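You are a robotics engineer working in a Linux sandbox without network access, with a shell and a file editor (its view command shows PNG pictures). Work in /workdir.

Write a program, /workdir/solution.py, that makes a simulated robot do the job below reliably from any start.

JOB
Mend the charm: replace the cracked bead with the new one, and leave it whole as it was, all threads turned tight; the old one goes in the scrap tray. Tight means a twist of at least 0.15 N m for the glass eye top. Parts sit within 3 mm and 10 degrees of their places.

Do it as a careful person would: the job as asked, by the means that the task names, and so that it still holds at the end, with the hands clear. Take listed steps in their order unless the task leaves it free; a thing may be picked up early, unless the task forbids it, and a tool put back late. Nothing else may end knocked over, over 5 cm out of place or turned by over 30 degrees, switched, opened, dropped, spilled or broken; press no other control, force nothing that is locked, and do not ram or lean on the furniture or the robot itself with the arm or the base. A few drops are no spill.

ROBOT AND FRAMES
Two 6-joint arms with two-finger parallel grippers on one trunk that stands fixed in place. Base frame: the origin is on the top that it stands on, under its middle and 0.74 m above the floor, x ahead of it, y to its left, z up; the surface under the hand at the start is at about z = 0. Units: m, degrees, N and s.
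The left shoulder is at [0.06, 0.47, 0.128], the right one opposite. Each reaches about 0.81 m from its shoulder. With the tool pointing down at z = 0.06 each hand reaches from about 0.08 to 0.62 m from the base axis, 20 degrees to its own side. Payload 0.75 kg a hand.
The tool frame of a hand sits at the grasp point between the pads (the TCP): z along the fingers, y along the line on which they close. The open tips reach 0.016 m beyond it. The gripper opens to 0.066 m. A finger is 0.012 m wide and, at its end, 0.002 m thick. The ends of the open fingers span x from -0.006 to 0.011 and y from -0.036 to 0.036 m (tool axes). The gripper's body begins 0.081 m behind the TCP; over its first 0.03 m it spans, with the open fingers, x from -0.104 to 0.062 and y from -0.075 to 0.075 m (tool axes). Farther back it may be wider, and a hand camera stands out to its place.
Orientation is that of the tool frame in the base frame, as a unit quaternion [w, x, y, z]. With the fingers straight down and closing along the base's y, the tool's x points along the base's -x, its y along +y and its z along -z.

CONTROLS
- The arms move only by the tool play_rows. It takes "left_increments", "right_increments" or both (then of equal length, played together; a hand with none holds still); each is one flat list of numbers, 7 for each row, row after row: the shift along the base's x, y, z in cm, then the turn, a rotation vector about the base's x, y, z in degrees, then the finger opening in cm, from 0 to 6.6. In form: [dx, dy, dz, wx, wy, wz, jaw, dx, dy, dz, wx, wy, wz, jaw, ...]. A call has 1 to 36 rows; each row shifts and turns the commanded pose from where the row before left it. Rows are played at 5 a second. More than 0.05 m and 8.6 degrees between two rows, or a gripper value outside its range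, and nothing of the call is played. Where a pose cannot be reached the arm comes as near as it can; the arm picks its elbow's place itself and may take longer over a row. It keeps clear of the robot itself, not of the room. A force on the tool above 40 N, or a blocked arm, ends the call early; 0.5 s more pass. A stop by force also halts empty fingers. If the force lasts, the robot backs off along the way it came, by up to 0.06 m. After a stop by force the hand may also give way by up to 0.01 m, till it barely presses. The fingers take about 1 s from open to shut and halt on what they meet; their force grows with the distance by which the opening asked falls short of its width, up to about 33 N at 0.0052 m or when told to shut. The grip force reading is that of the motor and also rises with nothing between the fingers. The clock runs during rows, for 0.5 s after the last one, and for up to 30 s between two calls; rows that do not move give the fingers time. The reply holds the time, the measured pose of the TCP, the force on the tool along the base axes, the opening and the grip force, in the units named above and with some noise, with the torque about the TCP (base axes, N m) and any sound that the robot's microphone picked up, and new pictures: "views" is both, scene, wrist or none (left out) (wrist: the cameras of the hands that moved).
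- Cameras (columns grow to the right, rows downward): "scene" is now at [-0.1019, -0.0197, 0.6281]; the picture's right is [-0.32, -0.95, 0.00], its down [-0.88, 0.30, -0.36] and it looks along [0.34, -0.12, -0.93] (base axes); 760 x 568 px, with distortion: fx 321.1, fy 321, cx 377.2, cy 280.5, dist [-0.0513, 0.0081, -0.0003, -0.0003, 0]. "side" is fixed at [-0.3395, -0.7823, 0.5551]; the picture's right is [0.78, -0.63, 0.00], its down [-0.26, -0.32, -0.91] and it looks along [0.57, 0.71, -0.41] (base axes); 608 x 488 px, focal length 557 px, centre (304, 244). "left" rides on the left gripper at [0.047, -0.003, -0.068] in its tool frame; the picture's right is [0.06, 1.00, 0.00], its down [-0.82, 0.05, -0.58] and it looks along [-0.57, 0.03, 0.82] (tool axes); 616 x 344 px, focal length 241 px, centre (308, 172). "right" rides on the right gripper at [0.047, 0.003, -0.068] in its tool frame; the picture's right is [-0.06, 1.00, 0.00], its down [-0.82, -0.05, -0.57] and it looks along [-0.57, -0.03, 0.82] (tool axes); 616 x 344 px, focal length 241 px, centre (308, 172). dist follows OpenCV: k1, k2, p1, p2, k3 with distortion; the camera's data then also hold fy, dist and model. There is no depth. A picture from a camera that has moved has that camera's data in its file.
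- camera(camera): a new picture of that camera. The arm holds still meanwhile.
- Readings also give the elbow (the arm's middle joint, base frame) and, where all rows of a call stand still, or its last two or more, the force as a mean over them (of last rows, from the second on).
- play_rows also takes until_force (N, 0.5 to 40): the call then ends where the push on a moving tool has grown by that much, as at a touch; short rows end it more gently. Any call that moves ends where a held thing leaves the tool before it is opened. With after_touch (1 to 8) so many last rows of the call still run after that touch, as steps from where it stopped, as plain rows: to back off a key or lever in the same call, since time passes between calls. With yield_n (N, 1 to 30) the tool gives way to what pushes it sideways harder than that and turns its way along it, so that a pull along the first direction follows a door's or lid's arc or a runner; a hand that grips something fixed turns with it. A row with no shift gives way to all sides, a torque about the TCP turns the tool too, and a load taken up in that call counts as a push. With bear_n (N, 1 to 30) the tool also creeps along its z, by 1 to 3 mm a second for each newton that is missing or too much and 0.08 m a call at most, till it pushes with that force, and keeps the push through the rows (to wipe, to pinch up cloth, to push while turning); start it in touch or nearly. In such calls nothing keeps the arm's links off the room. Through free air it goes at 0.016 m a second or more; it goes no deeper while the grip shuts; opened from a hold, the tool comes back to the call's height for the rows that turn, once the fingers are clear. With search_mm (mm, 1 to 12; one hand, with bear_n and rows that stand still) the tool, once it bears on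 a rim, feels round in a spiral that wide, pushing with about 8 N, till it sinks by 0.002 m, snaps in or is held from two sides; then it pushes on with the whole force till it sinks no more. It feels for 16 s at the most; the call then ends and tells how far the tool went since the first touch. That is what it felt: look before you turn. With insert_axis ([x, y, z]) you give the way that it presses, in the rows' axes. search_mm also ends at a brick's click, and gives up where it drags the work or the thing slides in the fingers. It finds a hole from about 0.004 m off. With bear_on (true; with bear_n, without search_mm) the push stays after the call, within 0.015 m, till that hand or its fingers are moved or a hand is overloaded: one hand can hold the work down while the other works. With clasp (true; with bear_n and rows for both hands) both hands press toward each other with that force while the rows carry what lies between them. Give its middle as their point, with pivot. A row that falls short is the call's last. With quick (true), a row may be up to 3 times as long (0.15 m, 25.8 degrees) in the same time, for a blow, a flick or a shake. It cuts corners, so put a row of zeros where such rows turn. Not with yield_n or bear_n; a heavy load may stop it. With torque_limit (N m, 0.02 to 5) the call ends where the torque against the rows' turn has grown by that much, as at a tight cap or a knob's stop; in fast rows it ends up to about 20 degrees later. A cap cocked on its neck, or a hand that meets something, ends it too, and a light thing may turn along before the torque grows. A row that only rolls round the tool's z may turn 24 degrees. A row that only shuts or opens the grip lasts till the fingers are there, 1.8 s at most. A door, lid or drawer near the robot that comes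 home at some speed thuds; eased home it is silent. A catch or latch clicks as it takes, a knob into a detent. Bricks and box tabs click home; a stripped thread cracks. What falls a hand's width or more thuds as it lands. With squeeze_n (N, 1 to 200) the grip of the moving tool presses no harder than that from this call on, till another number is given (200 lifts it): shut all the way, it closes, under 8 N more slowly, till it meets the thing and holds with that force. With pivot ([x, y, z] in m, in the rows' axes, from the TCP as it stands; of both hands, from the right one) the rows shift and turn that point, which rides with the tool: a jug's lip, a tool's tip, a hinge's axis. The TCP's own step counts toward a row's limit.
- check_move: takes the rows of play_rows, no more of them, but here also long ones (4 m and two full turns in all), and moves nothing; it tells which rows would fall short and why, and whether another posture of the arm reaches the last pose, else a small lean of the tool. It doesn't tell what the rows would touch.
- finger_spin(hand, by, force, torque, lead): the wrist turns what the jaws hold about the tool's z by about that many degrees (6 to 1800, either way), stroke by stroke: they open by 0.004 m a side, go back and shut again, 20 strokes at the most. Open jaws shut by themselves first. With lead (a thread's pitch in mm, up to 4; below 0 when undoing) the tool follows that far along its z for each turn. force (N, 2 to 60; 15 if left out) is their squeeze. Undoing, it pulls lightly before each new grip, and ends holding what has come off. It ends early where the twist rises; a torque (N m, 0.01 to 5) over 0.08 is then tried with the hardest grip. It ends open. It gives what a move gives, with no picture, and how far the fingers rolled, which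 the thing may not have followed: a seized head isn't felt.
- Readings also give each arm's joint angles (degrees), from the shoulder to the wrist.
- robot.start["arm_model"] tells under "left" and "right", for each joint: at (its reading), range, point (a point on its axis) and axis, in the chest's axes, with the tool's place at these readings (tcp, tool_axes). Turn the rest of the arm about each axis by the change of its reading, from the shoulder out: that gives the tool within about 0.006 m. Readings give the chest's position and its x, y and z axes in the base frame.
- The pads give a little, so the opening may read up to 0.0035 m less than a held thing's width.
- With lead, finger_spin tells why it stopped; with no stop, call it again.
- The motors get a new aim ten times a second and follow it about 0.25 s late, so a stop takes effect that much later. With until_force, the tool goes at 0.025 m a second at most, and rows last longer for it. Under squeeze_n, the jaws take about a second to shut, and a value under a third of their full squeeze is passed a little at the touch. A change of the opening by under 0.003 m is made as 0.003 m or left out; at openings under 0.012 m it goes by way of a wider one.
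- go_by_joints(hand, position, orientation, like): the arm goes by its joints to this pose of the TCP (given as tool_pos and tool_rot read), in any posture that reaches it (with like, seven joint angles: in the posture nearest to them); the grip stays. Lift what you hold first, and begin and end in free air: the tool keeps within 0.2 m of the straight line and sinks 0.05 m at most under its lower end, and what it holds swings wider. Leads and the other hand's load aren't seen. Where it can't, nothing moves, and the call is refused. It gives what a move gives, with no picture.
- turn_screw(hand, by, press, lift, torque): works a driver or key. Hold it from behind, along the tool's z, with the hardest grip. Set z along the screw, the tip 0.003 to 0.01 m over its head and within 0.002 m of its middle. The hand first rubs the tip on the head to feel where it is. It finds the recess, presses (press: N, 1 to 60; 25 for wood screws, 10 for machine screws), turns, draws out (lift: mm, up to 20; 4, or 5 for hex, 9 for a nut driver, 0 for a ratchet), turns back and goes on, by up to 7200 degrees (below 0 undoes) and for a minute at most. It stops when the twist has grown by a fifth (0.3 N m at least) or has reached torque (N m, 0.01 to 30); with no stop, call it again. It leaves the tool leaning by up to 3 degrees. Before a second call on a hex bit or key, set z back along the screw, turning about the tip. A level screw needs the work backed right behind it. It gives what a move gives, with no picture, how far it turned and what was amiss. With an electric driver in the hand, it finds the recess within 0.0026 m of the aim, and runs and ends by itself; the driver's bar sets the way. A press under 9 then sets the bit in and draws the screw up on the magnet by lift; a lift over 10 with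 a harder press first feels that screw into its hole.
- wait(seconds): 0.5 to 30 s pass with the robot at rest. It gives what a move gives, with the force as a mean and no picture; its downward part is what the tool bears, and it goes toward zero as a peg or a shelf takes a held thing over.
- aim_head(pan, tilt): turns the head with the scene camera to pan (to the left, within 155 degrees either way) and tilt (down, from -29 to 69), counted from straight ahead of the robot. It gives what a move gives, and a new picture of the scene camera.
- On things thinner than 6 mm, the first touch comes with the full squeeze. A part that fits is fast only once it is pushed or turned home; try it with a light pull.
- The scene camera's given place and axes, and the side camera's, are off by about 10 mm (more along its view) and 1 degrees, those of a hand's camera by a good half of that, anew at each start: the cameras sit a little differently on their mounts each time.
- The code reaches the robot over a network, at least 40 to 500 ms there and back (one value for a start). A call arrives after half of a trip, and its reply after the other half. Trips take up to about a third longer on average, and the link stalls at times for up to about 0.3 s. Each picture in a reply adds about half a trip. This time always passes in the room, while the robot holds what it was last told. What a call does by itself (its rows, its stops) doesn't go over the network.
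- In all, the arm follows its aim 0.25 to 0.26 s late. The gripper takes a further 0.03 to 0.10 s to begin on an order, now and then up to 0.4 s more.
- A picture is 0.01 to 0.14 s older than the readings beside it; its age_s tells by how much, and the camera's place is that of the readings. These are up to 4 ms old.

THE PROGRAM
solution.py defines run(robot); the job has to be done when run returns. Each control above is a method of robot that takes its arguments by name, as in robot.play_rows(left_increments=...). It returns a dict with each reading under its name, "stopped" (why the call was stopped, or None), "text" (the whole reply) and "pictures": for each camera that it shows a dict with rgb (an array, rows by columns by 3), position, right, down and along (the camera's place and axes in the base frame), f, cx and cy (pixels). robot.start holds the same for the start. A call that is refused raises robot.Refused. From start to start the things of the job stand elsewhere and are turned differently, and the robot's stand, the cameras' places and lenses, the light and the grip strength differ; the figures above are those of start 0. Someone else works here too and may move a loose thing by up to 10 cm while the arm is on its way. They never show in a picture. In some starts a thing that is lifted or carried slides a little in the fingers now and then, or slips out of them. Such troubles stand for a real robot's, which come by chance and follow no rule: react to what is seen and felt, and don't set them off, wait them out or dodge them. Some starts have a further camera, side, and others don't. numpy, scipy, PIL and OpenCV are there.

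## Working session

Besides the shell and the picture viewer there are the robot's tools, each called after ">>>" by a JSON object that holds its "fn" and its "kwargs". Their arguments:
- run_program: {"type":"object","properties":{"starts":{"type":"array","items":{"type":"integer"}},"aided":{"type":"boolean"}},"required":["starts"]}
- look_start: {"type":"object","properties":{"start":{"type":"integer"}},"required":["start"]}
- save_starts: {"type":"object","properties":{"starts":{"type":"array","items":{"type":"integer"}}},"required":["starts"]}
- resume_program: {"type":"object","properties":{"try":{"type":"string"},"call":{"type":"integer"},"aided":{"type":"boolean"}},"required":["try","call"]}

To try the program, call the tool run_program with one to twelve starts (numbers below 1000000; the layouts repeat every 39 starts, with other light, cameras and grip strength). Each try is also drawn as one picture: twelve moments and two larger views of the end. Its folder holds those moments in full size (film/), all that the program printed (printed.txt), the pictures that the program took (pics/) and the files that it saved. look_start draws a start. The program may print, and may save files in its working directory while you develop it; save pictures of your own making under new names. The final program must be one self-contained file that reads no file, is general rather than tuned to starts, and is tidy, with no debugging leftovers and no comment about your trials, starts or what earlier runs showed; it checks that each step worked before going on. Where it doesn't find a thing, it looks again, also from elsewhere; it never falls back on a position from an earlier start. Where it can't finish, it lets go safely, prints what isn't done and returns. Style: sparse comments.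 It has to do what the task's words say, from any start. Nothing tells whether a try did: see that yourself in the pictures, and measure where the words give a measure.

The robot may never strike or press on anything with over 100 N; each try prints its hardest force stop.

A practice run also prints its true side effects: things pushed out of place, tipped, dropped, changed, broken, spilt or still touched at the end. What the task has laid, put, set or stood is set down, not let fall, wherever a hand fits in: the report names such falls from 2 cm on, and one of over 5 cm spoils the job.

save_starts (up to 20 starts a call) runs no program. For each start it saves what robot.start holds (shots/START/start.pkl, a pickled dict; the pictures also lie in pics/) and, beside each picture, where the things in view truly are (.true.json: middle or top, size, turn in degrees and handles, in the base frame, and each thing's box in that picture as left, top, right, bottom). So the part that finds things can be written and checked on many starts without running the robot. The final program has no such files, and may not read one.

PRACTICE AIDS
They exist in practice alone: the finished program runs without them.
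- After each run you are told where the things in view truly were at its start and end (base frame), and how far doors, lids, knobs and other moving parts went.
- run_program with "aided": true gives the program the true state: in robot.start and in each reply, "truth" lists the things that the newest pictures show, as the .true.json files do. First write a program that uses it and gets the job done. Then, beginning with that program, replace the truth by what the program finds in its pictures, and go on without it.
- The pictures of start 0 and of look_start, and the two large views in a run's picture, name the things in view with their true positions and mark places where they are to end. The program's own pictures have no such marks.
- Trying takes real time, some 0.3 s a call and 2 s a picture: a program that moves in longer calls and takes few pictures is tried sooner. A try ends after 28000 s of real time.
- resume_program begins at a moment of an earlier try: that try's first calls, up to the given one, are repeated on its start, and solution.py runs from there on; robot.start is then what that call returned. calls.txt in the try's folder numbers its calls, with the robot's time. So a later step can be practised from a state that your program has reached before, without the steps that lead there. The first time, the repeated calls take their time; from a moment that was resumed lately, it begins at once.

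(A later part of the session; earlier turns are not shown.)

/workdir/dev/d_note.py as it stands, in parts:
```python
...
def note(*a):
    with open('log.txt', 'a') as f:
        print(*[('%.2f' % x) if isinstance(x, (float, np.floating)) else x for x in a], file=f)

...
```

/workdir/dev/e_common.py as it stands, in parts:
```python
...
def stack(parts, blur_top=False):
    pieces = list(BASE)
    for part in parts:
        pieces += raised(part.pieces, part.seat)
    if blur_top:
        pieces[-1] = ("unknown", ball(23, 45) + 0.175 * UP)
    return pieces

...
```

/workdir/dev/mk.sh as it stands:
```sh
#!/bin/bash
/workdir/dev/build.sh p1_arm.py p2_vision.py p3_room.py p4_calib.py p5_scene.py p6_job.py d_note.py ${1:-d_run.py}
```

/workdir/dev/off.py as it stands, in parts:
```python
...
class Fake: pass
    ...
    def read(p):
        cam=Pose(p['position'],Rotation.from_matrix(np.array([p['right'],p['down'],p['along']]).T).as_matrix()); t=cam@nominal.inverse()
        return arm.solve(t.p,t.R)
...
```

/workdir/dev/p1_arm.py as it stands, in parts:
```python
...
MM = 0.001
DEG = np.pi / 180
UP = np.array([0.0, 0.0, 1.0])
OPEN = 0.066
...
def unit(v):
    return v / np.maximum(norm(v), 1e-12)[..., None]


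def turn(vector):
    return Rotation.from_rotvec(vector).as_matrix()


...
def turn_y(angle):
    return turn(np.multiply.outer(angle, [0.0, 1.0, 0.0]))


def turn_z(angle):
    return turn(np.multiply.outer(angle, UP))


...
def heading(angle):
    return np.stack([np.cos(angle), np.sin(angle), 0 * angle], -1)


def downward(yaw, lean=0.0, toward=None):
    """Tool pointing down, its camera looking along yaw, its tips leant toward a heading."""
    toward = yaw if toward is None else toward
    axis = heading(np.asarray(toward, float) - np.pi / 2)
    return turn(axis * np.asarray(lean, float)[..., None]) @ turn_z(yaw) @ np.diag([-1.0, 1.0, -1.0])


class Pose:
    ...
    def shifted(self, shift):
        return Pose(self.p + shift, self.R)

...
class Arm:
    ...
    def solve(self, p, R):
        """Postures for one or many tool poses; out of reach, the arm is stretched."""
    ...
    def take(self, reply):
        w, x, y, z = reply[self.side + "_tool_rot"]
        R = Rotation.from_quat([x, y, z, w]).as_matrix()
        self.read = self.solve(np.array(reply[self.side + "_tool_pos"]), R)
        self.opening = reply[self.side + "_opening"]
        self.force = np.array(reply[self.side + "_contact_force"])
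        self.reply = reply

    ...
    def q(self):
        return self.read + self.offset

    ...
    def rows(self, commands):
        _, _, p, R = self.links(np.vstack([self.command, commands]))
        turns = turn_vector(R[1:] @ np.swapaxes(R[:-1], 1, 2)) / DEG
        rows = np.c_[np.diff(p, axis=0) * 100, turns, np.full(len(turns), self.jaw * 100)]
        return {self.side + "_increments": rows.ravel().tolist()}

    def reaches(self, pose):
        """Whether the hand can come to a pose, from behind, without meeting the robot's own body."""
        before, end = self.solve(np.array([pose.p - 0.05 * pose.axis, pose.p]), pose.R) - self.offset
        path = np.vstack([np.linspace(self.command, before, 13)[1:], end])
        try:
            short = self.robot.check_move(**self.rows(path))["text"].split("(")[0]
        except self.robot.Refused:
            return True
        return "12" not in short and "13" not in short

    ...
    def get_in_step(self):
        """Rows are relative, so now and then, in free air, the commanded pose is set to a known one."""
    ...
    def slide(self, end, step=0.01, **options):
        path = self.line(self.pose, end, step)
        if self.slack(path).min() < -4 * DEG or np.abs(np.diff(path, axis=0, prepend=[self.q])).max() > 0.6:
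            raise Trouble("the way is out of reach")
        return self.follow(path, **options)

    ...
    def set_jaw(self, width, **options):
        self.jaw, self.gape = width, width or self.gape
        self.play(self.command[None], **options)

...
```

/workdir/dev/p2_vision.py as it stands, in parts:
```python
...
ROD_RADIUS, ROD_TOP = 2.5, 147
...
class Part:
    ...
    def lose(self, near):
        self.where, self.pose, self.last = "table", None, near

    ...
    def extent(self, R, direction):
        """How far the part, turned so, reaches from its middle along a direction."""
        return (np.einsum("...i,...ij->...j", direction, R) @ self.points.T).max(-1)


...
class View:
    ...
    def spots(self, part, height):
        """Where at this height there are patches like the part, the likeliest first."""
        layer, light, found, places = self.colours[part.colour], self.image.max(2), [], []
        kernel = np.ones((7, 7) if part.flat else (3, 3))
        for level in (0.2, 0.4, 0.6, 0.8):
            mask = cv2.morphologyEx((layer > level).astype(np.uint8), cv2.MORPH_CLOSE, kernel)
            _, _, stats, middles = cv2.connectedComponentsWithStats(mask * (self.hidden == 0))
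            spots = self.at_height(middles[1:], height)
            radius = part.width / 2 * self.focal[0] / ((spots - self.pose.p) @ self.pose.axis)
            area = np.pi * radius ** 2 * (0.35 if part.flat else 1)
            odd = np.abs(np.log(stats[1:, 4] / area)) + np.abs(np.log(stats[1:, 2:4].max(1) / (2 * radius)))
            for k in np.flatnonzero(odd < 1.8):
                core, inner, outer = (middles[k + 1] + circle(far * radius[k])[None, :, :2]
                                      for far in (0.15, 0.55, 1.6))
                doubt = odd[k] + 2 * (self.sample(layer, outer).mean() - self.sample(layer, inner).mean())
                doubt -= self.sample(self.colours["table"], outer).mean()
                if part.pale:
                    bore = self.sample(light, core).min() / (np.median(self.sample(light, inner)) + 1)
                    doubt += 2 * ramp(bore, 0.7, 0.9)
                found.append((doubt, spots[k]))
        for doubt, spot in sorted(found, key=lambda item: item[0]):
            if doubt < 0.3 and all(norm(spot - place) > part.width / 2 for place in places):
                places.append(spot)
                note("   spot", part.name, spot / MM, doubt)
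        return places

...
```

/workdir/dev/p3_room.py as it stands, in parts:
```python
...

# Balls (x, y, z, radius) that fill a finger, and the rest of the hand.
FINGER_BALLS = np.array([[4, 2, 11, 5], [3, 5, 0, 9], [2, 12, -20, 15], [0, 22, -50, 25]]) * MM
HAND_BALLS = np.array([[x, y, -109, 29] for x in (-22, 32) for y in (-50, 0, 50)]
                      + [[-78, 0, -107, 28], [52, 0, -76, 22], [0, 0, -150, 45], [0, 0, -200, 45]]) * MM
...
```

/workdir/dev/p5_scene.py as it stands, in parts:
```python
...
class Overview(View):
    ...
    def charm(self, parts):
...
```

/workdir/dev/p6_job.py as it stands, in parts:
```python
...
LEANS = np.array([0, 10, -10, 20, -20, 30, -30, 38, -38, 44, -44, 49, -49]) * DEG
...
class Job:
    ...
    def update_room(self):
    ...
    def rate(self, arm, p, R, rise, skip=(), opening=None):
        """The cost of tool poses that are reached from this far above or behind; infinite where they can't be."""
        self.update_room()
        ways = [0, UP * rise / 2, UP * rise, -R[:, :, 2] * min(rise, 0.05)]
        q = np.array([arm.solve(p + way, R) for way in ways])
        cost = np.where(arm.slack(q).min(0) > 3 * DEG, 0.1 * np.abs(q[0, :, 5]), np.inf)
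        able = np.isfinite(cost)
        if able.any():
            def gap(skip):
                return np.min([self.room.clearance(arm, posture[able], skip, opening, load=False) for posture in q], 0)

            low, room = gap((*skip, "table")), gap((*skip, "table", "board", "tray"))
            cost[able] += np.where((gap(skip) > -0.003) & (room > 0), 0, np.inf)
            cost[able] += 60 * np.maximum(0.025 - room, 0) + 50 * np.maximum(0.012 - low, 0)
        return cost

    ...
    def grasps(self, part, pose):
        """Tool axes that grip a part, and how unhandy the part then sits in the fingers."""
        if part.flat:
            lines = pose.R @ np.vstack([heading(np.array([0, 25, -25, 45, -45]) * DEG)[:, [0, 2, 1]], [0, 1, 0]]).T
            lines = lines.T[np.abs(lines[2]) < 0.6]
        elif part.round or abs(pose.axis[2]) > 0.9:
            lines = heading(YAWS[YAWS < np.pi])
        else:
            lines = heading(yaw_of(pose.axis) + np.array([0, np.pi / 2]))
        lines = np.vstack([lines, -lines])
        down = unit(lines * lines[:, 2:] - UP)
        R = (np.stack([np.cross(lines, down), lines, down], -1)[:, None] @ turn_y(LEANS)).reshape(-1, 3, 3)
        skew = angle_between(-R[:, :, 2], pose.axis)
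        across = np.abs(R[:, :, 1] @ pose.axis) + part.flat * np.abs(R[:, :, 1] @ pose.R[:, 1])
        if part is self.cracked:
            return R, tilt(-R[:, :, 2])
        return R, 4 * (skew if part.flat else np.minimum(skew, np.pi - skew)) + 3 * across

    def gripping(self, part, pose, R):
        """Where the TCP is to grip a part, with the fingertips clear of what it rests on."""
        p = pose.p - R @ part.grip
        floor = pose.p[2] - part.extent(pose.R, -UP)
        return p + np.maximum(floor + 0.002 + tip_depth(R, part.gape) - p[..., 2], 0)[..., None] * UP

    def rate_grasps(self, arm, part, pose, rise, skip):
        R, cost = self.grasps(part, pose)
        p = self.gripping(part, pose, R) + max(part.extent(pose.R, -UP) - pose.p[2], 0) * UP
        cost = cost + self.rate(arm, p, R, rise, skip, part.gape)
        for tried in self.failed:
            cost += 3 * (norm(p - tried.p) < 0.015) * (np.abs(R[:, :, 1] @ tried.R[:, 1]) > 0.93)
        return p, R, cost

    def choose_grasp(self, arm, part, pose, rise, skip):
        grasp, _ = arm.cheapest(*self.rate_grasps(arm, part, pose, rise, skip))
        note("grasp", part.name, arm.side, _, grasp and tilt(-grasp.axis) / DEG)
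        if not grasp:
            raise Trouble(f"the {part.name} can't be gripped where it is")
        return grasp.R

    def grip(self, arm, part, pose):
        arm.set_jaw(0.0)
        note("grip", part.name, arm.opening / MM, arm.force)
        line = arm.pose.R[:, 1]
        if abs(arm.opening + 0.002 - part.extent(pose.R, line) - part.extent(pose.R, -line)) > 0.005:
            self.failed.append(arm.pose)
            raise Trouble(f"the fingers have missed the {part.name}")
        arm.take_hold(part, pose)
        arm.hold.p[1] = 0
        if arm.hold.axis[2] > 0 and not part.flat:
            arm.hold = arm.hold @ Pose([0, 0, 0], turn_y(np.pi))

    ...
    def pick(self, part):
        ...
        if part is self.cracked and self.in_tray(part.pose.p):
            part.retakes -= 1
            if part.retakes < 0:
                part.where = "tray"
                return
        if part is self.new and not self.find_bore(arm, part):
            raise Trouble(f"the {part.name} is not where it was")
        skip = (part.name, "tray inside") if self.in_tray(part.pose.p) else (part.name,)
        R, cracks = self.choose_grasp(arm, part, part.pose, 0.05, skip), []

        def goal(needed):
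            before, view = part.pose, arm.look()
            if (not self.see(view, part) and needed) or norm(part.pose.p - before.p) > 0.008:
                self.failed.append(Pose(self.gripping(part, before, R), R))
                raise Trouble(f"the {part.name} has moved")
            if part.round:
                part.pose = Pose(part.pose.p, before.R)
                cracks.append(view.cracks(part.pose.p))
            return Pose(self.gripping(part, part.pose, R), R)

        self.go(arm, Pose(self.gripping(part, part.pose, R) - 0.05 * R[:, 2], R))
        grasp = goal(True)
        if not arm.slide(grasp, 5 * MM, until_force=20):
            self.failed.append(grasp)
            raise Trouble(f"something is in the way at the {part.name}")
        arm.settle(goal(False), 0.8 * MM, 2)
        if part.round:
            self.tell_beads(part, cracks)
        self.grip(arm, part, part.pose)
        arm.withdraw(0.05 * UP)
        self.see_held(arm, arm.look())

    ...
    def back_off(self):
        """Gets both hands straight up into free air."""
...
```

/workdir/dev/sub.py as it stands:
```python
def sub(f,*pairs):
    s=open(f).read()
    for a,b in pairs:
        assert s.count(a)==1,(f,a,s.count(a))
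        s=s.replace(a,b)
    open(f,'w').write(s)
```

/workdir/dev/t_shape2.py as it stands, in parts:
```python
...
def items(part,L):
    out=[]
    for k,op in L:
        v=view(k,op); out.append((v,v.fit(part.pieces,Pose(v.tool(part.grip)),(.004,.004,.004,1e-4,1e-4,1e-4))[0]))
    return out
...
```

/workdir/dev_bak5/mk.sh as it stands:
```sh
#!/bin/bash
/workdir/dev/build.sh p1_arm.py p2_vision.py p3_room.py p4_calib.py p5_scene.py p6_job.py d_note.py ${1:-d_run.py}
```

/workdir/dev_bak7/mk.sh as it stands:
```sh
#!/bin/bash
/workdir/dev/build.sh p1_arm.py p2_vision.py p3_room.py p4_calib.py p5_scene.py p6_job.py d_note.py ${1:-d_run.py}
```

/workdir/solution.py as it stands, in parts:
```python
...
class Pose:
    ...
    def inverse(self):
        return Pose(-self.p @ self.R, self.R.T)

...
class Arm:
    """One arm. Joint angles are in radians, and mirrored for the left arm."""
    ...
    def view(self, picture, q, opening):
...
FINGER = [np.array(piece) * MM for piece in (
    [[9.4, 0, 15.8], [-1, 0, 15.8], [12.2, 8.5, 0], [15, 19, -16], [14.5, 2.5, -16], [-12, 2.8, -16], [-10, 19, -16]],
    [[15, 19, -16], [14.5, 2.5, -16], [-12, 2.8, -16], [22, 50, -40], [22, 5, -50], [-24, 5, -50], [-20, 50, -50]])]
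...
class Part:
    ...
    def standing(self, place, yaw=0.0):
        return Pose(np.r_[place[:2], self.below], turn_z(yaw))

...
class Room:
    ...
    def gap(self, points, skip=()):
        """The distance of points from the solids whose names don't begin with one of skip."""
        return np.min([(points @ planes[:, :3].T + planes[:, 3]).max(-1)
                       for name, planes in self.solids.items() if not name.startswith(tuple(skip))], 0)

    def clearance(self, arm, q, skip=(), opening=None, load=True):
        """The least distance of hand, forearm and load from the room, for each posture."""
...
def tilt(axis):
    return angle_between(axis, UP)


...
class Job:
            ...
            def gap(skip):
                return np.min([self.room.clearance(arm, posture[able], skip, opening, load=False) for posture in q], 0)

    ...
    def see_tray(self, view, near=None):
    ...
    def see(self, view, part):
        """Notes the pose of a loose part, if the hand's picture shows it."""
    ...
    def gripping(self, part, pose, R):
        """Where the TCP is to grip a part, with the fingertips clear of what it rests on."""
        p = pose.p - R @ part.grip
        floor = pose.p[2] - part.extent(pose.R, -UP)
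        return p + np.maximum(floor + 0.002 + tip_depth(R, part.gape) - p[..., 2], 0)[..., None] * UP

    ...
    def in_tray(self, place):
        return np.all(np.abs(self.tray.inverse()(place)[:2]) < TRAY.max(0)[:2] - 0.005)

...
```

```bash
cd /workdir; grep -v "^  " runs/038_start156/log.txt | cut -c1-150 | sed -n 8,75p; grep -n "turned" runs/038_start156/log.txt | cut -c1-220
```

```text
joints [ 0.9  0.1 -1.1 -2.8  2.   1.7] [133.1  20.2   0. ] 2.09 5
leaflet [ 0.3 -0.  -0. ] 1.77
board [  62.5 -228.8    0. ] 97.27 0.91
tray [143.8 178.8   0. ] 105.86 1.00
charm [0.1 0.  0. ] 0.84
== call 19 clock 35.70 [('new ', 'table')]
joints [ 1.1  0.6 -1.3 -1.9  0.4 -0.2] [133.8  22.1   0. ] 3.28 5
joints [ 1.1  0.6 -1.3 -1.9  0.4 -0.3] [133.8  22.2   0. ] 3.39 5
== call 29 clock 57.50 [('new ', 'table')]
find new bead [array([  22.1, -327.6,   14. ])]
== call 32 clock 65.30 [('new ', 'table')]
lift -0.21 [np.float64(0.9319371727748691), np.float64(0.9319371727748691)] [-0.5  2.1 -2.7] TRUE rel [ -1.    1.  185.5] tilt 0.0 yaw 107 | foot z 0.
== call 151 clock 230.60 [('new ', 'table'), ('glas', 'hand')]
park glass eye top left [ 29.8 119.9  43.9] 0.59 0.18
set down glass eye top False 0.81 [-1.4  3.2  9.9]
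== call 167 clock 249.60 [('new ', 'table'), ('glas', 'table')]
grasp carnelian bead left 0.00 0.00
grip carnelian bead 22.70 [ 0.3 -4.6  0.3]
== call 178 clock 264.50 [('new ', 'table'), ('carn', 'hand'), ('glas', 'table')]
park carnelian bead left [ 14.6 191.9  24.7] 0.32 0.00
set down carnelian bead False 0.72 [-0.9 -1.   5.4]
== call 192 clock 280.50 [('new ', 'table'), ('carn', 'table'), ('glas', 'table')]
grasp white spacer left 0.00 0.00
grip white spacer 22.70 [-0.8  2.8 -0.2]
== call 204 clock 297.90 [('new ', 'table'), ('whit', 'hand'), ('carn', 'table'), ('glas', 'table')]
park white spacer left [-58.4 163.8  17.5] 2.41 0.15
set down white spacer False 1.56 [0.3 2.7 7.9]
== call 255 clock 321.90 [('new ', 'table'), ('whit', 'table'), ('carn', 'table'), ('glas', 'table')]
grasp cracked bead left inf None
TROUBLE the cracked bead can't be gripped where it is at call 281 
== call 282 clock 329.00 [('new ', 'table'), ('whit', 'table'), ('carn', 'table'), ('glas', 'table')]
grasp cracked bead left 0.07 0.00
grip cracked bead 29.70 [ 0.3 -1.6  0.4]
== call 303 clock 351.70 [('crac', 'hand'), ('new ', 'table'), ('whit', 'table'), ('carn', 'table'), ('glas', 'table')]
tray [147.5 183.8   0. ] 105.86 0.99
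set down cracked bead False 3.04 [-1.1  3.7 15. ]
== call 320 clock 373.80 [('crac', 'tray'), ('new ', 'table'), ('whit', 'table'), ('carn', 'table'), ('glas', 'table')]
board [  92.5 -180.     0. ] 5.16 0.82
bore 0 0 (array([-0., -0.,  1.]), np.float64(0.9184371853106543))
grasp new bead right 0.15 0.00
cracks new bead [0. 0.]
grip new bead 29.90 [ 0.4 -0.5  0.2]
== call 338 clock 402.40 [('crac', 'tray'), ('new ', 'hand'), ('whit', 'table'), ('carn', 'table'), ('glas', 'table')]
lowered [  0.1  -0.1 -12.4] [0.6 4.4 0.7]
set down new bead False -0.77 [0.  2.1 6.3]
TRUE rel [ 1.   0.  85.5] tilt 0.0 yaw 133 | foot z 0.5 tilt 0.0 yaw -86
on rod? new bead 0.85
== call 372 clock 443.10 [('crac', 'tray'), ('whit', 'table'), ('carn', 'table'), ('glas', 'table')]
grasp white spacer left 0.05 0.00
grip white spacer 22.70 [0.5 1.  0.2]
== call 385 clock 468.00 [('crac', 'tray'), ('whit', 'hand'), ('carn', 'table'), ('glas', 'table')]
lowered [  0.6   0.2 -12.2] [0.4 0.  1.1]
set down white spacer False 0.45 [-0.2 -0.3  6.4]
TRUE rel [  1.    0.  105.5] tilt 0.0 yaw -76 | foot z 0.5 tilt 0.0 yaw -86
on rod? white spacer 0.70
== call 418 clock 505.50 [('crac', 'tray'), ('carn', 'table'), ('glas', 'table')]
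grasp carnelian bead left 0.04 0.00
grip carnelian bead 22.60 [-0.6 -1.   0.9]
== call 430 clock 521.30 [('crac', 'tray'), ('carn', 'hand'), ('glas', 'table')]
lowered [  0.1  -1.  -11.9] [-0.8  0.7  1.8]
set down carnelian bead False -1.38 [-0.9  1.8 11.7]
TRUE rel [  0.    0.  124.5] tilt 0.0 yaw -88 | foot z 0.5 tilt 0.0 yaw -86
on rod? carnelian bead 0.67
== call 461 clock 553.60 [('crac', 'tray'), ('glas', 'table')]
grasp glass eye top left 0.28 0.14
grip glass eye top 42.50 [-0.2 -0.3  3.6]
== call 476 clock 573.10 [('crac', 'tray'), ('glas', 'hand')]
lowered [-0.8 -1.4 -5.4] [0.  0.1 9.1]
28:  turned False -97.64 [ 0.7 -0.1 27.1] [ 0.3 -0.8 30.2] [17.  0. -5.] TRUE rel [  0.    0.  167.5] tilt 0.0 yaw 106 | foot z 0.5 tilt 0.0 yaw -89
31:  turned False -97.57 [ 1.1 -4.3 17.6] [ 0.  -0.1 17. ] [-5. -8. -3.] TRUE rel [  0.    0.  167.5] tilt 0.0 yaw -73 | foot z 0.5 tilt 0.0 yaw -90
34:  turned False -97.78 [ 1.4 -4.  17.1] [ 0.5 -1.7 13.9] [-7.  9. -3.] TRUE rel [  0.    0.  168.5] tilt 0.0 yaw 106 | foot z 0.5 tilt 0.0 yaw -87
37:  turned False -97.54 [-1.  -0.5 12.3] [ 0.3 -2.8 14.5] [-21. -20.  -2.] TRUE rel [  0.    0.  168.5] tilt 0.0 yaw -74 | foot z 0.5 tilt 0.0 yaw -86
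40:  turned False -97.89 [ 0.  -1.2 15.8] [ 0.3  0.8 14.9] [-8. -2. -1.] TRUE rel [  0.    0.  168.5] tilt 0.0 yaw 106 | foot z 0.5 tilt 0.0 yaw -86
43:  turned False -97.69 [-0.2  0.7 12.2] [ 0.  -0.5 15.9] [42.  6. -2.] TRUE rel [  0.    0.  169.5] tilt 0.0 yaw -74 | foot z 0.5 tilt 0.0 yaw -86
46:  turned False -97.32 [-0.9  0.6 16. ] [ 0.   0.2 16. ] [30.  0. -8.] TRUE rel [  0.    0.  169.5] tilt 0.0 yaw 105 | foot z 0.5 tilt 0.0 yaw -86
49:  turned False -97.44 [-0.6  0.  16.7] [-0.3  3.2 19. ] [ 5. -9. -2.] TRUE rel [  0.    0.  170.5] tilt 0.0 yaw -74 | foot z 0.5 tilt 0.0 yaw -86
52:  turned False -97.64 [ 0.5 -0.2 15.6] [ 0.6 -2.6 17.4] [32. 19. -1.] TRUE rel [ -1.    0.  170.5] tilt 0.0 yaw 106 | foot z 0.5 tilt 0.0 yaw -86
55:  turned False -97.55 [-0.1 -2.9 13.9] [-0.4 -1.6 17.2] [19. 13. -2.] TRUE rel [  0.    0.  170.5] tilt 0.0 yaw -74 | foot z 0.5 tilt 0.0 yaw -86
58:  turned False -97.75 [-0.2 -3.9 15.6] [ 1.   1.3 14.8] [ -7. -10.  -2.] TRUE rel [  0.    0.  171.5] tilt 0.0 yaw 106 | foot z 0.5 tilt 0.0 yaw -86
61:  turned False -97.45 [-0.6 -0.5 14.5] [ 0.  -0.3 14.7] [ 18. -10.  -7.] TRUE rel [  0.    0.  171.5] tilt 0.0 yaw -74 | foot z 0.5 tilt 0.0 yaw -86
64:  turned False -97.41 [ 0.6 -0.9 11.8] [ 0.1  0.6 11.6] [-14. -12. -11.] TRUE rel [  0.    1.  171.5] tilt 0.0 yaw 106 | foot z 0.5 tilt 0.0 yaw -86
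232:  turned False 120.45 [-0.7  3.7 17.1] [-0.2  2.4 11.9] [-73.  42.   3.] TRUE rel [  0.   -1.  171.5] tilt 1.0 yaw -113 | foot z 0.5 tilt 1.0 yaw -86
236:  turned False 97.39 [-0.4  2.3 21.4] [-1.7  6.2 22.3] [53.  8.  5.] TRUE rel [  0.    0.  171.5] tilt 0.0 yaw 91 | foot z 0.5 tilt 0.0 yaw -87
239:  turned False 97.76 [-0.5 -0.3 18.8] [-0.5  0.6 16.2] [-46.  -5.   1.] TRUE rel [  0.    0.  170.5] tilt 0.0 yaw -89 | foot z 0.5 tilt 0.0 yaw -87
242:  turned False 97.47 [-0.9  5.1 19.9] [ 0.2  1.8 18.8] [66. 23.  5.] TRUE rel [  0.    1.  170.5] tilt 0.0 yaw 91 | foot z 0.5 tilt 0.0 yaw -90
245:  turned False 97.37 [ 0.2  0.9 16. ] [ 1.  -1.  16.5] [18. 22.  4.] TRUE rel [  0.    1.  170.5] tilt 0.0 yaw -88 | foot z 0.5 tilt 0.0 yaw -91
248:  turned False 97.44 [-0.1 -0.7 17.2] [-0.2 -2.1 17.7] [45. 17.  8.] TRUE rel [  0.    0.  169.5] tilt 0.0 yaw 91 | foot z 0.5 tilt 0.0 yaw -91
251:  turned False 97.20 [-0.8  4.1 16.9] [ 1.2 -0.8 16.9] [50. 20.  5.] TRUE rel [  0.    0.  169.5] tilt 0.0 yaw -88 | foot z 0.5 tilt 0.0 yaw -93
254:  turned False 97.45 [ 0.4 -3.1 17. ] [-0.4 -2.3 16.3] [-31.  -1.   4.] TRUE rel [  0.    0.  168.5] tilt 0.0 yaw 91 | foot z 0.5 tilt 0.0 yaw -93
257:  turned False 97.60 [ 0.8  0.7 20.2] [-0.3  0.7 17.2] [-45.  -6.   7.] TRUE rel [  0.   -1.  168.5] tilt 0.0 yaw -89 | foot z 0.5 tilt 0.0 yaw -93
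260:  turned False 97.19 [-0.6  2.7 29.6] [ 0.9 -1.1 24.5] [25. 24.  7.] TRUE rel [  0.    1.  168.5] tilt 0.0 yaw 92 | foot z 0.5 tilt 0.0 yaw -93
263:  turned False 97.53 [ 0.3 -7.2 27.2] [-0.2 -0.7 23.3] [-45.   7.   1.] TRUE rel [  0.    0.  167.5] tilt 0.0 yaw -89 | foot z 0.5 tilt 0.0 yaw -93
266:  turned False 97.55 [-0.3  2.8 24.7] [-0.7  3.3 24.8] [-29.  19.   8.] TRUE rel [  0.    0.  167.5] tilt 0.0 yaw 91 | foot z 0.5 tilt 0.0 yaw -93
269:  turned False 96.38 [-0.9  3.  25.5] [-1.7 -0.7 24.6] [13. 11. 25.] TRUE rel [  0.    0.  166.5] tilt 0.0 yaw -88 | foot z 0.5 tilt 0.0 yaw -94
274:  turned True -77.33 [ 0.3  3.4 30.5] [-0.8  0.2 -0.3] [-15.  -5.  -8.] TRUE rel [  0.    0.  166.5] tilt 0.0 yaw -94 | foot z 0.5 tilt 0.0 yaw -94
282:  turned True -69.74 [ 0.5  2.5 26.4] [ 0.9 -2.7  2.9] [ 30. -10. -12.] TRUE rel [  0.    0.  166.5] tilt 0.0 yaw -101 | foot z 0.5 tilt 0.0 yaw -96
286:  turned False -64.45 [ 0.4 -1.9 31.1] [ 0.7 -1.8 26.2] [-22.  18.  39.] TRUE rel [  0.    0.  166.5] tilt 0.0 yaw -106 | foot z 0.5 tilt 0.0 yaw -96
```

```bash
cd /workdir/dev; cat > x_chk.py <<'E'
arm=job.arms[0]; part=job.cracked
rise = ROD_TOP * MM + 0.035 - part.seat - part.grip[2]
p,R,cost=job.rate_grasps(arm,part,Pose(job.charm(part.seat*UP)),rise,("charm",))
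note('at',arm.pose.p/MM,arm.q/DEG)
for k in np.argsort(cost)[[0,3,10]]:
    pose=Pose(p[k],R[k])
    before,end=arm.solve(np.array([pose.p-0.05*pose.axis,pose.p]),pose.R)-arm.offset
    path=np.vstack([np.linspace(arm.command,before,13)[1:],end])
    note('A',cost[k],robot.check_move(**arm.rows(path))['text'])
    near=lambda q: arm.solve(arm.shoulder*[1,1,0]+0.25*heading(q[0])+0.3*UP,downward(q[0]))
    a,b=near(arm.command),near(before)
    path=np.vstack([np.linspace(x,y,6)[1:] for x,y in ((arm.command,a),(a,b),(b,before))]+[end])
    note('B',len(path),robot.check_move(**arm.rows(path))['text'])
E
echo '{"troubles":6,"steps":0,"state":"/workdir/runs/038_start156/state_255.pkl","exec":"/workdir/dev/x_chk.py"}' > conf.json; ./mk.sh
```

```text
(no output)
```

>>> {"fn": "resume_program", "kwargs": {"try": "038_start156", "call": 255, "aided": true}}

```text
start 156: the program ran to its end; ended at 323 s after 6 calls; force stops 0; side effects: none; picture: runs/039_start156/film.png
truly, at the start (base frame, m): charm foot middle [0.137, 0.022, 0.074], turned -89.0 degrees; amethyst bead middle [0.137, 0.022, 0.044], turned -89.0 degrees; brass spacer middle [0.137, 0.022, 0.065], turned -89.0 degrees; new bead middle [0.026, -0.31, 0.027], turned 138.0 degrees; white spacer middle [0.137, 0.022, 0.106], turned -89.0 degrees; carnelian bead middle [0.137, 0.022, 0.125], turned -89.0 degrees; glass eye top middle [0.137, 0.022, 0.167], turned -89.0 degrees; cracked bead middle [0.137, 0.022, 0.085], turned -89.0 degrees; scrap tray top [0.156, 0.185, 0.004], turned -75.0 degrees; scrap tray middle [0.156, 0.185, 0.013], turned -75.0 degrees; sealed bead pot middle [0.45, -0.54, 0.039], turned -90.0 degrees; sealed bead pot middle [0.47, -0.45, 0.039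], turned -90.0 degrees; leaflet middle [0.344, -0.014, 0.133], turned -90.0 degrees; sealed bead pot middle [0.46, 0.45, 0.039], turned -90.0 degrees
truly, at the end (base frame, m): charm foot middle [0.135, 0.033, 0.074], turned -86.0 degrees; amethyst bead middle [0.135, 0.033, 0.044], turned -86.0 degrees; brass spacer middle [0.135, 0.033, 0.065], turned -86.0 degrees; new bead middle [0.026, -0.31, 0.027], turned 138.0 degrees; white spacer middle [-0.055, 0.168, 0.006], turned -124.0 degrees; carnelian bead middle [0.021, 0.199, 0.013], turned -106.0 degrees; glass eye top middle [0.032, 0.123, 0.03], turned 19.0 degrees; cracked bead middle [0.135, 0.033, 0.086], turned -86.0 degrees; scrap tray top [0.156, 0.185, 0.004], turned -75.0 degrees; scrap tray middle [0.156, 0.185, 0.013], turned -75.0 degrees; sealed bead pot middle [0.45, -0.54, 0.039], turned -90.0 degrees; sealed bead pot middle [0.47, -0.45, 0.039], turned -90.0 degrees; bead peg board middle [0.067, -0.22, 0.011], turned -86.0 degrees; leaflet middle [0.344, -0.014, 0.133], turned -90.0 degrees
END checked False troubles 0 clock 0 calls 261
```

```bash
cd /workdir; cat runs/039_start156/log.txt
```

```text
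at [-59.5 166.1  68.5] [-111.8    1.   120.9    0.6   56.    -2.1]
A 0.00 left hand would fall short: row 3, 4, 5, 6, 7, 8, 9, 10, 11, 12 (row 3: the arm would meet the robot's body; short by 0.014 m and 2.0 degrees; another posture of the arm reaches the last pose)
B 16 every row is in reach
A 0.03 left hand would fall short: row 3, 4, 5, 6, 7, 8, 9, 10, 11, 12 (row 3: the arm would meet the robot's body; short by 0.01 m and 1.0 degrees; another posture of the arm reaches the last pose)
B 16 every row is in reach
A 0.09 left hand would fall short: row 3, 4, 5, 6, 7, 8, 9, 10, 11, 12 (row 3: the arm would meet the robot's body; short by 0.015 m and 5.0 degrees; another posture of the arm reaches the last pose)
B 16 every row is in reach
```

```bash
cd /workdir; cat > dev/t_wall.py <<'E'
import sys,types,pickle,json,cv2,os
os.chdir('/tmp')
src=open('/workdir/solution.py').read()
m=types.ModuleType('solution'); exec(src,m.__dict__); globals().update({k:v for k,v in m.__dict__.items() if not k.startswith('__')})
m.note=lambda *a: print(*a)
class U(pickle.Unpickler):
    def find_class(s,mod,n):
        return getattr(m,n) if n in ('Job','Arm','Room','Pose','Part','Overview','View') else super().find_class(mod,n)
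start=types.SimpleNamespace(start=pickle.load(open('/workdir/shots/0/start.pkl','rb')))
def load(n):
    job=U(open('/workdir/runs/038_start156/state_461.pkl','rb')).load()
    job.robot=types.SimpleNamespace(last={})
    arm=job.arms[0]; nom=Arm(start,'left').camera
    f=f'/workdir/runs/037_start156/pics/{n}_left'
    j=json.load(open(f+'.json')); j['rgb']=cv2.imread(f+'.png')[:,:,::-1]
    cam=Pose(j['position'],Rotation.from_matrix(np.array([j['right'],j['down'],j['along']]).T).as_matrix())
    t=cam@nom.inverse(); q=arm.solve(t.p,t.R)+arm.offset
    v=arm.view(j,q,0.062)
    job.top.pose=job.top.standing(np.array([0.085,0.115,0]))
    job.see(v,job.top); job.see_tray(v,job.tray.p)
    return job,arm,v
if __name__=='__main__':
  for n in (593,609,635):
    job,arm,v=load(n); top=job.top
    print('top in tray frame',job.tray.inverse()(top.pose.p)/MM, 'in',job.in_tray(top.pose.p))
    p,R,cost=job.rate_grasps(arm,top,top.pose,0.05,(top.name,))
    for k in np.argsort(cost)[:6]:
        g=Pose(p[k],R[k]); q=arm.solve(p[k],R[k])
        pts=[]
        for piece in FINGER:
            w=np.random.dirichlet(np.ones(len(piece))*0.15,3000)@piece
            pts+=[(w+[0,top.gape/2,0])*[1,s,1] for s in (1,-1)]
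        pts=g(np.vstack(pts))
        print('  cost %.2f lean %.0f'%(cost[k],tilt(-g.axis)/DEG),'line',(job.tray.R.T@R[k][:,1]),'model %.1f'%(job.room.clearance(arm,q,(top.name,'table'),top.gape)[0]/MM),'exact %.1f'%(job.room.gap(pts,(top.name,'table')).min()/MM), 'z',p[k][2]/MM, job.gripping(top,top.pose,R[k])[2]/MM)
E
python3 dev/t_wall.py
```

```text
   spot glass eye top [ 90.8 123.9  37. ] -1.5586753821406076
   spot glass eye top [ 93.4 118.   14. ] -1.0410977731704434
  see glass eye top 19 1.1454545454545453 [ 95.  113.5   7.1] [-0.   1.  -0.1] 93.50145390273421 None
tray [148.8 183.8   0. ] 114.45313242286103 0.9971746608189174
top in tray frame [-41.7  78.    7.1] in False
  cost 8.33 lean 20 line [ 0.8  0.7 -0. ] model -2.3 exact -2.0 z 18.04356535859586 17.764566670264013
  cost 8.82 lean 38 line [ 0.9  0.4 -0. ] model -1.3 exact 2.3 z 16.438830045687816 16.15983135735597
  cost 8.89 lean 10 line [-0.8 -0.7  0. ] model -2.9 exact -3.0 z 20.04588577078635 19.766887082454506
  cost 9.03 lean 30 line [-0.9 -0.4  0. ] model 0.4 exact 3.8 z 21.750485815949233 21.471487127617387
  cost 9.05 lean 30 line [ 0.9  0.4 -0. ] model 1.6 exact 4.2 z 17.55468364936528 17.275684961033438
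  cost 9.27 lean 10 line [ 0.8  0.7 -0. ] model -1.2 exact -0.6 z 18.587802811972864 18.308804123641018
   spot glass eye top [ 93.7 126.1  37. ] -1.3549530271519843
   spot glass eye top [ 96.1 119.1  14. ] -1.2540391549035288
  see glass eye top 23 1.1395604395604395 [ 95.  112.7   6.8] [-0.   1.  -0.1] 94.38491413186688 None
tray [150.  176.2   0. ] 113.984338354885 0.9834606011887531
top in tray frame [-35.7  76.    6.8] in False
  cost 9.14 lean 30 line [-0.9 -0.4  0.1] model -2.0 exact -0.9 z 22.226038528069175 21.70664403078583
  cost 9.18 lean 30 line [ 0.9  0.4 -0.1] model -2.1 exact -0.6 z 18.0337407184654 17.514346221182056
  cost 9.50 lean 20 line [-0.9 -0.4  0.1] model -1.0 exact -0.4 z 21.905558697209205 21.386164199925858
  cost 9.60 lean 20 line [ 0.9  0.4 -0.1] model 0.1 exact 0.7 z 19.037858101800058 18.518463604516718
  cost 10.01 lean 11 line [-0.9 -0.4  0.1] model 0.2 exact 0.7 z 21.037276538064955 20.517882040781608
  cost 10.33 lean 11 line [ 0.9  0.4 -0.1] model 0.3 exact 3.1 z 19.581306788315434 19.061912291032087
   spot glass eye top [ 84.1 119.7  37. ] -1.3963618786404095
   spot glass eye top [ 85.8 113.   14. ] -1.442000014963064
  see glass eye top 20 1.1285714285714286 [ 83.2 105.5   6.8] [ 0.1  1.  -0.1] 94.71006516834333 None
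tray [148.8 146.2   0. ] 112.7343736290276 0.9243457486182464
top in tray frame [-12.2  76.2   6.8] in False
  cost 9.23 lean 30 line [-0.9 -0.3  0.1] model -0.1 exact -3.3 z 22.322982408096365 21.67047567420311
  cost 9.35 lean 30 line [ 0.9  0.3 -0.1] model -1.8 exact -1.4 z 18.13153394483086 17.479027210937605
  cost 9.63 lean 20 line [-0.9 -0.3  0.1] model 1.0 exact -1.9 z 22.00256750544121 21.350060771547955
  cost 9.78 lean 20 line [ 0.9  0.3 -0.1] model 0.3 exact -4.2 z 19.135447897144765 18.482941163251507
  cost 10.15 lean 11 line [-0.9 -0.3  0.1] model 1.1 exact -5.4 z 21.134461257528923 20.481954523635665
  cost inf lean 20 line [ 0.5  0.9 -0. ] model -41.8 exact -8.1 z 20.312219203911763 19.659712470018505
```

```bash
cd /workdir; cat > dev/t_wall2.py <<'E'
import sys; sys.path.insert(0,'/workdir/dev')
from t_wall import *
job,arm,v=load(593); top=job.top
edges=np.vstack([FINGER[0],(FINGER[0][[2,1,1,0]]+FINGER[0][[3,6,5,4]])/2,FINGER[0][1]*0.25+FINGER[0][6]*0.75])
m.FINGER_BALLS=np.vstack([FINGER_BALLS,np.c_[edges,np.zeros(len(edges))]])
def best(pose,angles,gape):
    top.gape=gape; top.pose=pose
    lines=(pose.R@heading(np.array(angles)*DEG)[:,[0,2,1]].T).T
    lines=np.vstack([lines,-lines]); down=unit(lines*lines[:,2:]-UP)
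    R=(np.stack([np.cross(lines,down),lines,down],-1)[:,None]@turn_y(LEANS)).reshape(-1,3,3)
    p=job.gripping(top,pose,R)+(angles==[90])*-0.0075*pose.axis
    c=job.rate(arm,p,R,0.05,(top.name,'tray'),gape); ok=np.isfinite(c)
    if not ok.any(): return -99
    q=np.array([arm.solve(p+w,R) for w in (0,-R[:,:,2]*0.01,-R[:,:,2]*0.02)])
    return np.min([job.room.clearance(arm,x[ok],(top.name,'table'),gape) for x in q],0).max()/MM
rng=np.random.default_rng(0); out=[]
poses=[top.pose]
while len(poses)<40:
    s=rng.choice([-1,1]); g=rng.uniform(0,0.006)
    loc=[rng.uniform(-.06,.06),s*(0.072+g),0.0065] if rng.random()<.5 else [s*(0.082+g),rng.uniform(-.05,.05),0.0065]
    pose=Pose(job.tray(loc),turn_z(rng.uniform(0,6.3))@turn([94*DEG,0,0]))
    job.update_room()
    if job.room.gap(pose(top.points),('table',top.name)).min()>0: poses.append(pose)
for pose in poses:
    out.append([best(pose,[0,25,-25,45,-45],0.062),best(pose,[0,25,-25,45,-45],0.054),best(pose,[0,15,-15,30,-30,48,-48],0.054),best(pose,[90],0.066)])
    print(pose.p/MM,np.array(out[-1]))
out=np.array(out); print((out>3).mean(0)*100,(np.maximum(out[:,2],out[:,3])>3).mean(),(np.maximum(out[:,0],out[:,3])>3).mean())
E
python3 dev/t_wall2.py | tail -42
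```

```text
tray [148.8 183.8   0. ] 114.45313242286103 0.9971746608189174
[ 95.  113.5   7.1] [  3.1   0.2   0.6 -99. ]
[ 61.  191.    6.5] [ 1.3  3.4  5.6 19.7]
[ 61.2 191.8   6.5] [ 0.   1.8  4.  17.8]
[ 95.9 254.3   6.5] [ 7.4  8.8 10.9  3.4]
[112.2 258.1   6.5] [-4.5 -1.8 -0.5 15.4]
[197.8 110.1   6.5] [  4.1   4.3   4.3 -99. ]
[198.2 114.1   6.5] [-15.8 -12.2  -6.8  -4.3]
[ 60.2 193.1   6.5] [ 3.3  1.3  2.3 22.4]
[ 67.7 185.9   6.5] [ 14.8  15.2  17.9 -11.8]
[141.4 272.5   6.5] [18.1 18.1 15.4 -3.1]
[188.8 105.3   6.5] [-4.9 -4.4 -0.6 -3. ]
[191.8 109.7   6.5] [  0.4   0.    0.2 -99. ]
[ 59.9 191.3   6.5] [12.6 13.6 14.1 16.5]
[ 54.5 203.2   6.5] [23.7 22.1 23.1 11.9]
[201.9 247.7   6.5] [11.9 12.9 14.2 -5.5]
[119.4 262.2   6.5] [17.5 17.8 18.8 -0.6]
[155.9 281.9   6.5] [14.2 14.2 14.6 25.8]
[207.  113.8   6.5] [  0.4  -2.3  -0.4 -99. ]
[107.9 258.9   6.5] [ 1.9  4.2  0.3 14.1]
[ 62.2 186.9   6.5] [17.7 18.4 17.9 -1.8]
[225.5 200.9   6.5] [-6.4 -4.6 -4.6  2.9]
[ 84.4 138.8   6.5] [12.7 12.7 13.4 -2.4]
[202.5 111.7   6.5] [ -3.8  -3.8  -3.9 -99. ]
[183.9 103.9   6.5] [-0.4 -0.7 -0.6 -1.3]
[ 74.4 244.4   6.5] [19.2 15.4 15.8  2.3]
[ 61.9 198.3   6.5] [ 8.   5.3  6.6 17.4]
[112.2 258.5   6.5] [ 13.8  14.3  14.5 -15.1]
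[157.3 284.2   6.5] [11.6  9.6 10.9 26.4]
[ 95.5 118.3   6.5] [3.8 4.8 5.4 1.9]
[105.  255.2   6.5] [13.5 14.  14.8 -6.4]
[213.3 119.7   6.5] [-13.2 -11.  -11.    1.5]
[220.4 125.8   6.5] [-7.3 -7.9 -6.8  4.8]
[ 89.4 250.    6.5] [14.5 15.2 17.2  4.2]
[ 71.9 171.7   6.5] [ 16.6  16.6  16.6 -14.6]
[202.1 248.7   6.5] [11.9 13.1 14.4 -0.8]
[196.7 266.6   6.5] [22.4 18.9 20.  -5. ]
[ 98.7 256.4   6.5] [16.1 16.8 18.5  6.5]
[193.6 113.6   6.5] [-11.7  -5.7  -4.6   3.3]
[ 88.3 246.9   6.5] [ 0.8 -0.3  0.9 13.7]
[ 85.7 136.9   6.5] [11.8 12.3 10.3 -4. ]
[62.5 62.5 62.5 40. ] 0.775 0.8
```

```bash
cd /workdir/dev; python3 - <<'E'
from sub import sub
sub('p1_arm.py',
('''        path = np.vstack([np.linspace(self.command, before, 13)[1:], end])
''','''        waists = np.array([self.command[0], before[0]])
        drawn_in = self.solve(self.shoulder + 0.25 * heading(waists) + 0.17 * UP, downward(waists))
        stops = [self.command, *drawn_in, before]
        path = np.vstack([np.linspace(a, b, 6)[1:] for a, b in zip(stops, stops[1:])] + [end])
'''),
('''return "12" not in short and "13" not in short''','''return str(len(path) - 1) not in short and str(len(path)) not in short'''))
sub('p2_vision.py',
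('''            radius = part.width / 2 * self.focal[0] / ((spots - self.pose.p) @ self.pose.axis)
''','''            radius = part.width / 2 * self.focal[0] / np.maximum((spots - self.pose.p) @ self.pose.axis, 0.005)
'''))
sub('p3_room.py',
('''# Balls (x, y, z, radius) that fill a finger, and the rest of the hand.
FINGER_BALLS = np.array([[4, 2, 11, 5], [3, 5, 0, 9], [2, 12, -20, 15], [0, 22, -50, 25]]) * MM
''','''# Balls (x, y, z, radius) that fill a finger and mark its edges, and that fill the rest of the hand.
FINGER_BALLS = np.array([[4, 2, 11, 5], [3, 5, 0, 9], [2, 12, -20, 15], [0, 22, -50, 25]]
                        + [[x, y, z, 0] for z in (4, -3, -10, -16) for x in (0.3 * z - 6, 12 - 0.18 * z)
                           for y in (1, 9 - 0.6 * z)]) * MM
'''))
sub('p6_job.py',
('''60 * np.maximum(0.025 - room, 0) + 50 * np.maximum(0.012 - low, 0)
''','''60 * np.maximum(0.025 - room, 0) + np.interp(low, [-0.003, 0.004, 0.012], [4, 0.4, 0])
'''),
('''            lines = pose.R @ np.vstack([heading(np.array([0, 25, -25, 45, -45]) * DEG)[:, [0, 2, 1]], [0, 1, 0]]).T
''','''            round_rim = heading(np.array([0, 25, -25, 45, -45, 90]) * DEG)[:, [0, 2, 1]]
            lines = pose.R @ np.vstack([round_rim, [0, 1, 0]]).T
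'''),
('''        p = pose.p - R @ part.grip
        floor''','''        lengthwise = np.abs(R[..., 1] @ pose.axis)[..., None] > 0.9
        p = pose.p + lengthwise * (part.above - part.below) / 2 * pose.axis - R @ part.grip
        floor'''),
('''        if abs(arm.opening + 0.002 - part.extent(pose.R, line) - part.extent(pose.R, -line)) > 0.005:
''','''        across = (part.points if abs(line @ pose.axis) > 0.9 else part.pieces[-1][1]) @ (line @ pose.R)
        if abs(arm.opening + 0.002 - np.ptp(across)) > 0.005:
'''),
('''        arm.hold.p[1] = 0
''','''        arm.hold.p[1] = -(across.max() + across.min()) / 2
'''),
('''        R, cracks = self.choose_grasp(arm, part, part.pose, 0.05, skip), []
''','''        R, cracks = self.choose_grasp(arm, part, part.pose, 0.05, skip), []
        if part.flat and abs(R[:, 1] @ part.pose.axis) > 0.9:
            arm.set_jaw(OPEN)
'''),
('''        if not arm.slide(grasp, 5 * MM, until_force=20):
            self.failed.append(grasp)
''','''        heights = (0.028, 0) if tilt(-grasp.axis) > 15 * DEG else (0,)
        if not all(arm.slide(grasp.shifted(height * UP), 5 * MM, until_force=20) for height in heights):
            self.failed.append(grasp)
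'''))
E
grep -n "^OPEN" p1_arm.py; sed -n 536,552p ../runs/037_start156/calls.txt
cat > x_graft.py <<'E'
for a in job.arms:
    a.take(robot.start); a.command=a.read.copy(); a.aim=a.read.copy(); a.rows_played=np.inf; a.jaw=a.gape=min(a.opening,OPEN); a.get_in_step()
job.back_off()
job.top.lose(np.array([0.09,0.11,0]))
E
echo '{"troubles":8,"steps":12,"state":"/workdir/runs/038_start156/state_461.pkl","exec":"/workdir/dev/x_graft.py"}' > conf.json; ./mk.sh; cd ..; python3 dev/t_wall.py | grep -v spot
```

```text
12:OPEN = 0.066
536 562.0 s play_rows
537 562.8 s play_rows
538 563.6 s play_rows
539 564.4 s play_rows
540 565.5 s play_rows
541 566.5 s play_rows
542 568.7 s play_rows
543 569.5 s play_rows
544 570.7 s play_rows
545 571.9 s play_rows
546 572.9 s go_by_joints
547 574.1 s play_rows
548 574.9 s play_rows
549 575.8 s check_move
550 578.5 s play_rows
551 579.4 s play_rows
552 582.4 s play_rows
  see glass eye top 19 1.1454545454545453 [ 95.  113.5   7.1] [-0.   1.  -0.1] 93.50145390273421 None
tray [148.8 183.8   0. ] 114.45313242286103 0.9971746608189174
top in tray frame [-41.7  78.    7.1] in False
  cost 9.83 lean 20 line [ 0.9  0.4 -0. ] model 3.1 exact 5.6 z 18.559640378071144 18.2806416897393
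  cost 10.19 lean 30 line [ 0.9  0.4 -0. ] model 1.6 exact 4.0 z 17.55468364936528 17.275684961033438
  cost 10.32 lean 20 line [-0.9 -0.4  0. ] model 1.8 exact 5.2 z 21.42973809483353 21.15073940650169
  cost 10.47 lean 10 line [-0.9 -0.4  0. ] model 2.8 exact 6.1 z 20.56073013547581 20.281731447143965
  cost 10.70 lean 30 line [-0.9 -0.4  0. ] model 0.4 exact 3.8 z 21.750485815949233 21.471487127617387
  cost 11.25 lean 20 line [ 0.8  0.7 -0. ] model -2.3 exact -2.3 z 18.04356535859586 17.764566670264013
  see glass eye top 23 1.1395604395604395 [ 95.  112.7   6.8] [-0.   1.  -0.1] 94.38491413186688 None
tray [150.  176.2   0. ] 113.984338354885 0.9834606011887531
top in tray frame [-35.7  76.    6.8] in False
  cost 11.42 lean 20 line [ 0.9  0.4 -0.1] model 0.1 exact 0.7 z 19.037858101800058 18.518463604516718
  cost 11.79 lean 11 line [-0.9 -0.4  0.1] model 0.2 exact 0.5 z 21.037276538064955 20.517882040781608
  cost 11.82 lean 20 line [-0.9 -0.4  0.1] model -1.0 exact 0.1 z 21.905558697209205 21.386164199925858
  cost 11.92 lean 30 line [-0.9 -0.4  0.1] model -2.0 exact -0.6 z 22.226038528069175 21.70664403078583
  cost 12.00 lean 30 line [ 0.9  0.4 -0.1] model -2.1 exact -0.7 z 18.0337407184654 17.514346221182056
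  cost 12.07 lean 11 line [ 0.9  0.4 -0.1] model 0.3 exact 3.2 z 19.581306788315434 19.061912291032087
  see glass eye top 20 1.1285714285714286 [ 83.2 105.5   6.8] [ 0.1  1.  -0.1] 94.71006516834333 None
tray [148.8 146.2   0. ] 112.7343736290276 0.9243457486182464
top in tray frame [-12.2  76.2   6.8] in False
  cost 11.49 lean 20 line [ 0.9  0.3 -0.1] model 0.3 exact -4.2 z 19.135447897144765 18.482941163251507
  cost 12.06 lean 30 line [ 0.9  0.3 -0.1] model -1.8 exact -1.4 z 18.13153394483086 17.479027210937605
  cost 12.10 lean 11 line [-0.9 -0.3  0.1] model -0.1 exact -5.4 z 21.134461257528923 20.481954523635665
  cost 12.20 lean 30 line [-0.9 -0.3  0.1] model -2.2 exact -3.1 z 22.322982408096365 21.67047567420311
  cost 12.23 lean 20 line [-0.9 -0.3  0.1] model -1.3 exact -2.0 z 22.00256750544121 21.350060771547955
  cost 12.92 lean 11 line [ 0.9 -0.5 -0.1] model 0.1 exact 1.3 z 21.679717927002734 21.02721119310948
```

>>> {"fn": "resume_program", "kwargs": {"try": "037_start156", "call": 544, "aided": true}}

```text
start 156: the program ran to its end; ended at 981 s after 239 calls; force stops 0; side effects: none; picture: runs/040_start156/film.png
truly, at the start (base frame, m): charm foot middle [0.137, 0.022, 0.074], turned -89.0 degrees; amethyst bead middle [0.137, 0.022, 0.044], turned -89.0 degrees; brass spacer middle [0.137, 0.022, 0.065], turned -89.0 degrees; new bead middle [0.026, -0.31, 0.027], turned 138.0 degrees; white spacer middle [0.137, 0.022, 0.106], turned -89.0 degrees; carnelian bead middle [0.137, 0.022, 0.125], turned -89.0 degrees; glass eye top middle [0.137, 0.022, 0.167], turned -89.0 degrees; cracked bead middle [0.137, 0.022, 0.085], turned -89.0 degrees; scrap tray top [0.156, 0.185, 0.004], turned -75.0 degrees; scrap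 tray middle [0.156, 0.185, 0.013], turned -75.0 degrees; sealed bead pot middle [0.45, -0.54, 0.039], turned -90.0 degrees; sealed bead pot middle [0.47, -0.45, 0.039], turned -90.0 degrees; leaflet middle [0.344, -0.014, 0.133], turned -90.0 degrees; sealed bead pot middle [0.46, 0.45, 0.039], turned -90.0 degrees
truly, at the end (base frame, m): charm foot middle [0.136, 0.028, 0.074], turned -90.0 degrees; amethyst bead middle [0.136, 0.028, 0.043], turned -91.0 degrees; brass spacer middle [0.136, 0.028, 0.065], turned -91.0 degrees; new bead middle [0.137, 0.028, 0.085], turned 114.0 degrees; white spacer middle [0.137, 0.028, 0.106], turned -109.0 degrees; carnelian bead middle [0.136, 0.028, 0.125], turned -95.0 degrees; glass eye top middle [0.136, 0.028, 0.167], turned -97.0 degrees; cracked bead middle [0.153, 0.188, 0.019], turned 138.0 degrees; scrap tray top [0.159, 0.187, 0.004], turned -73.0 degrees; sealed bead pot middle [0.46, 0.45, 0.039], turned -90.0 degrees; sealed bead pot middle [0.45, -0.54, 0.039], turned -90.0 degrees; sealed bead pot middle [0.47, -0.45, 0.039], turned -90.0 degrees; scrap tray middle [0.159, 0.187, 0.013], turned -73.0 degrees
END checked True troubles 0 clock 981.0 calls 700
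```

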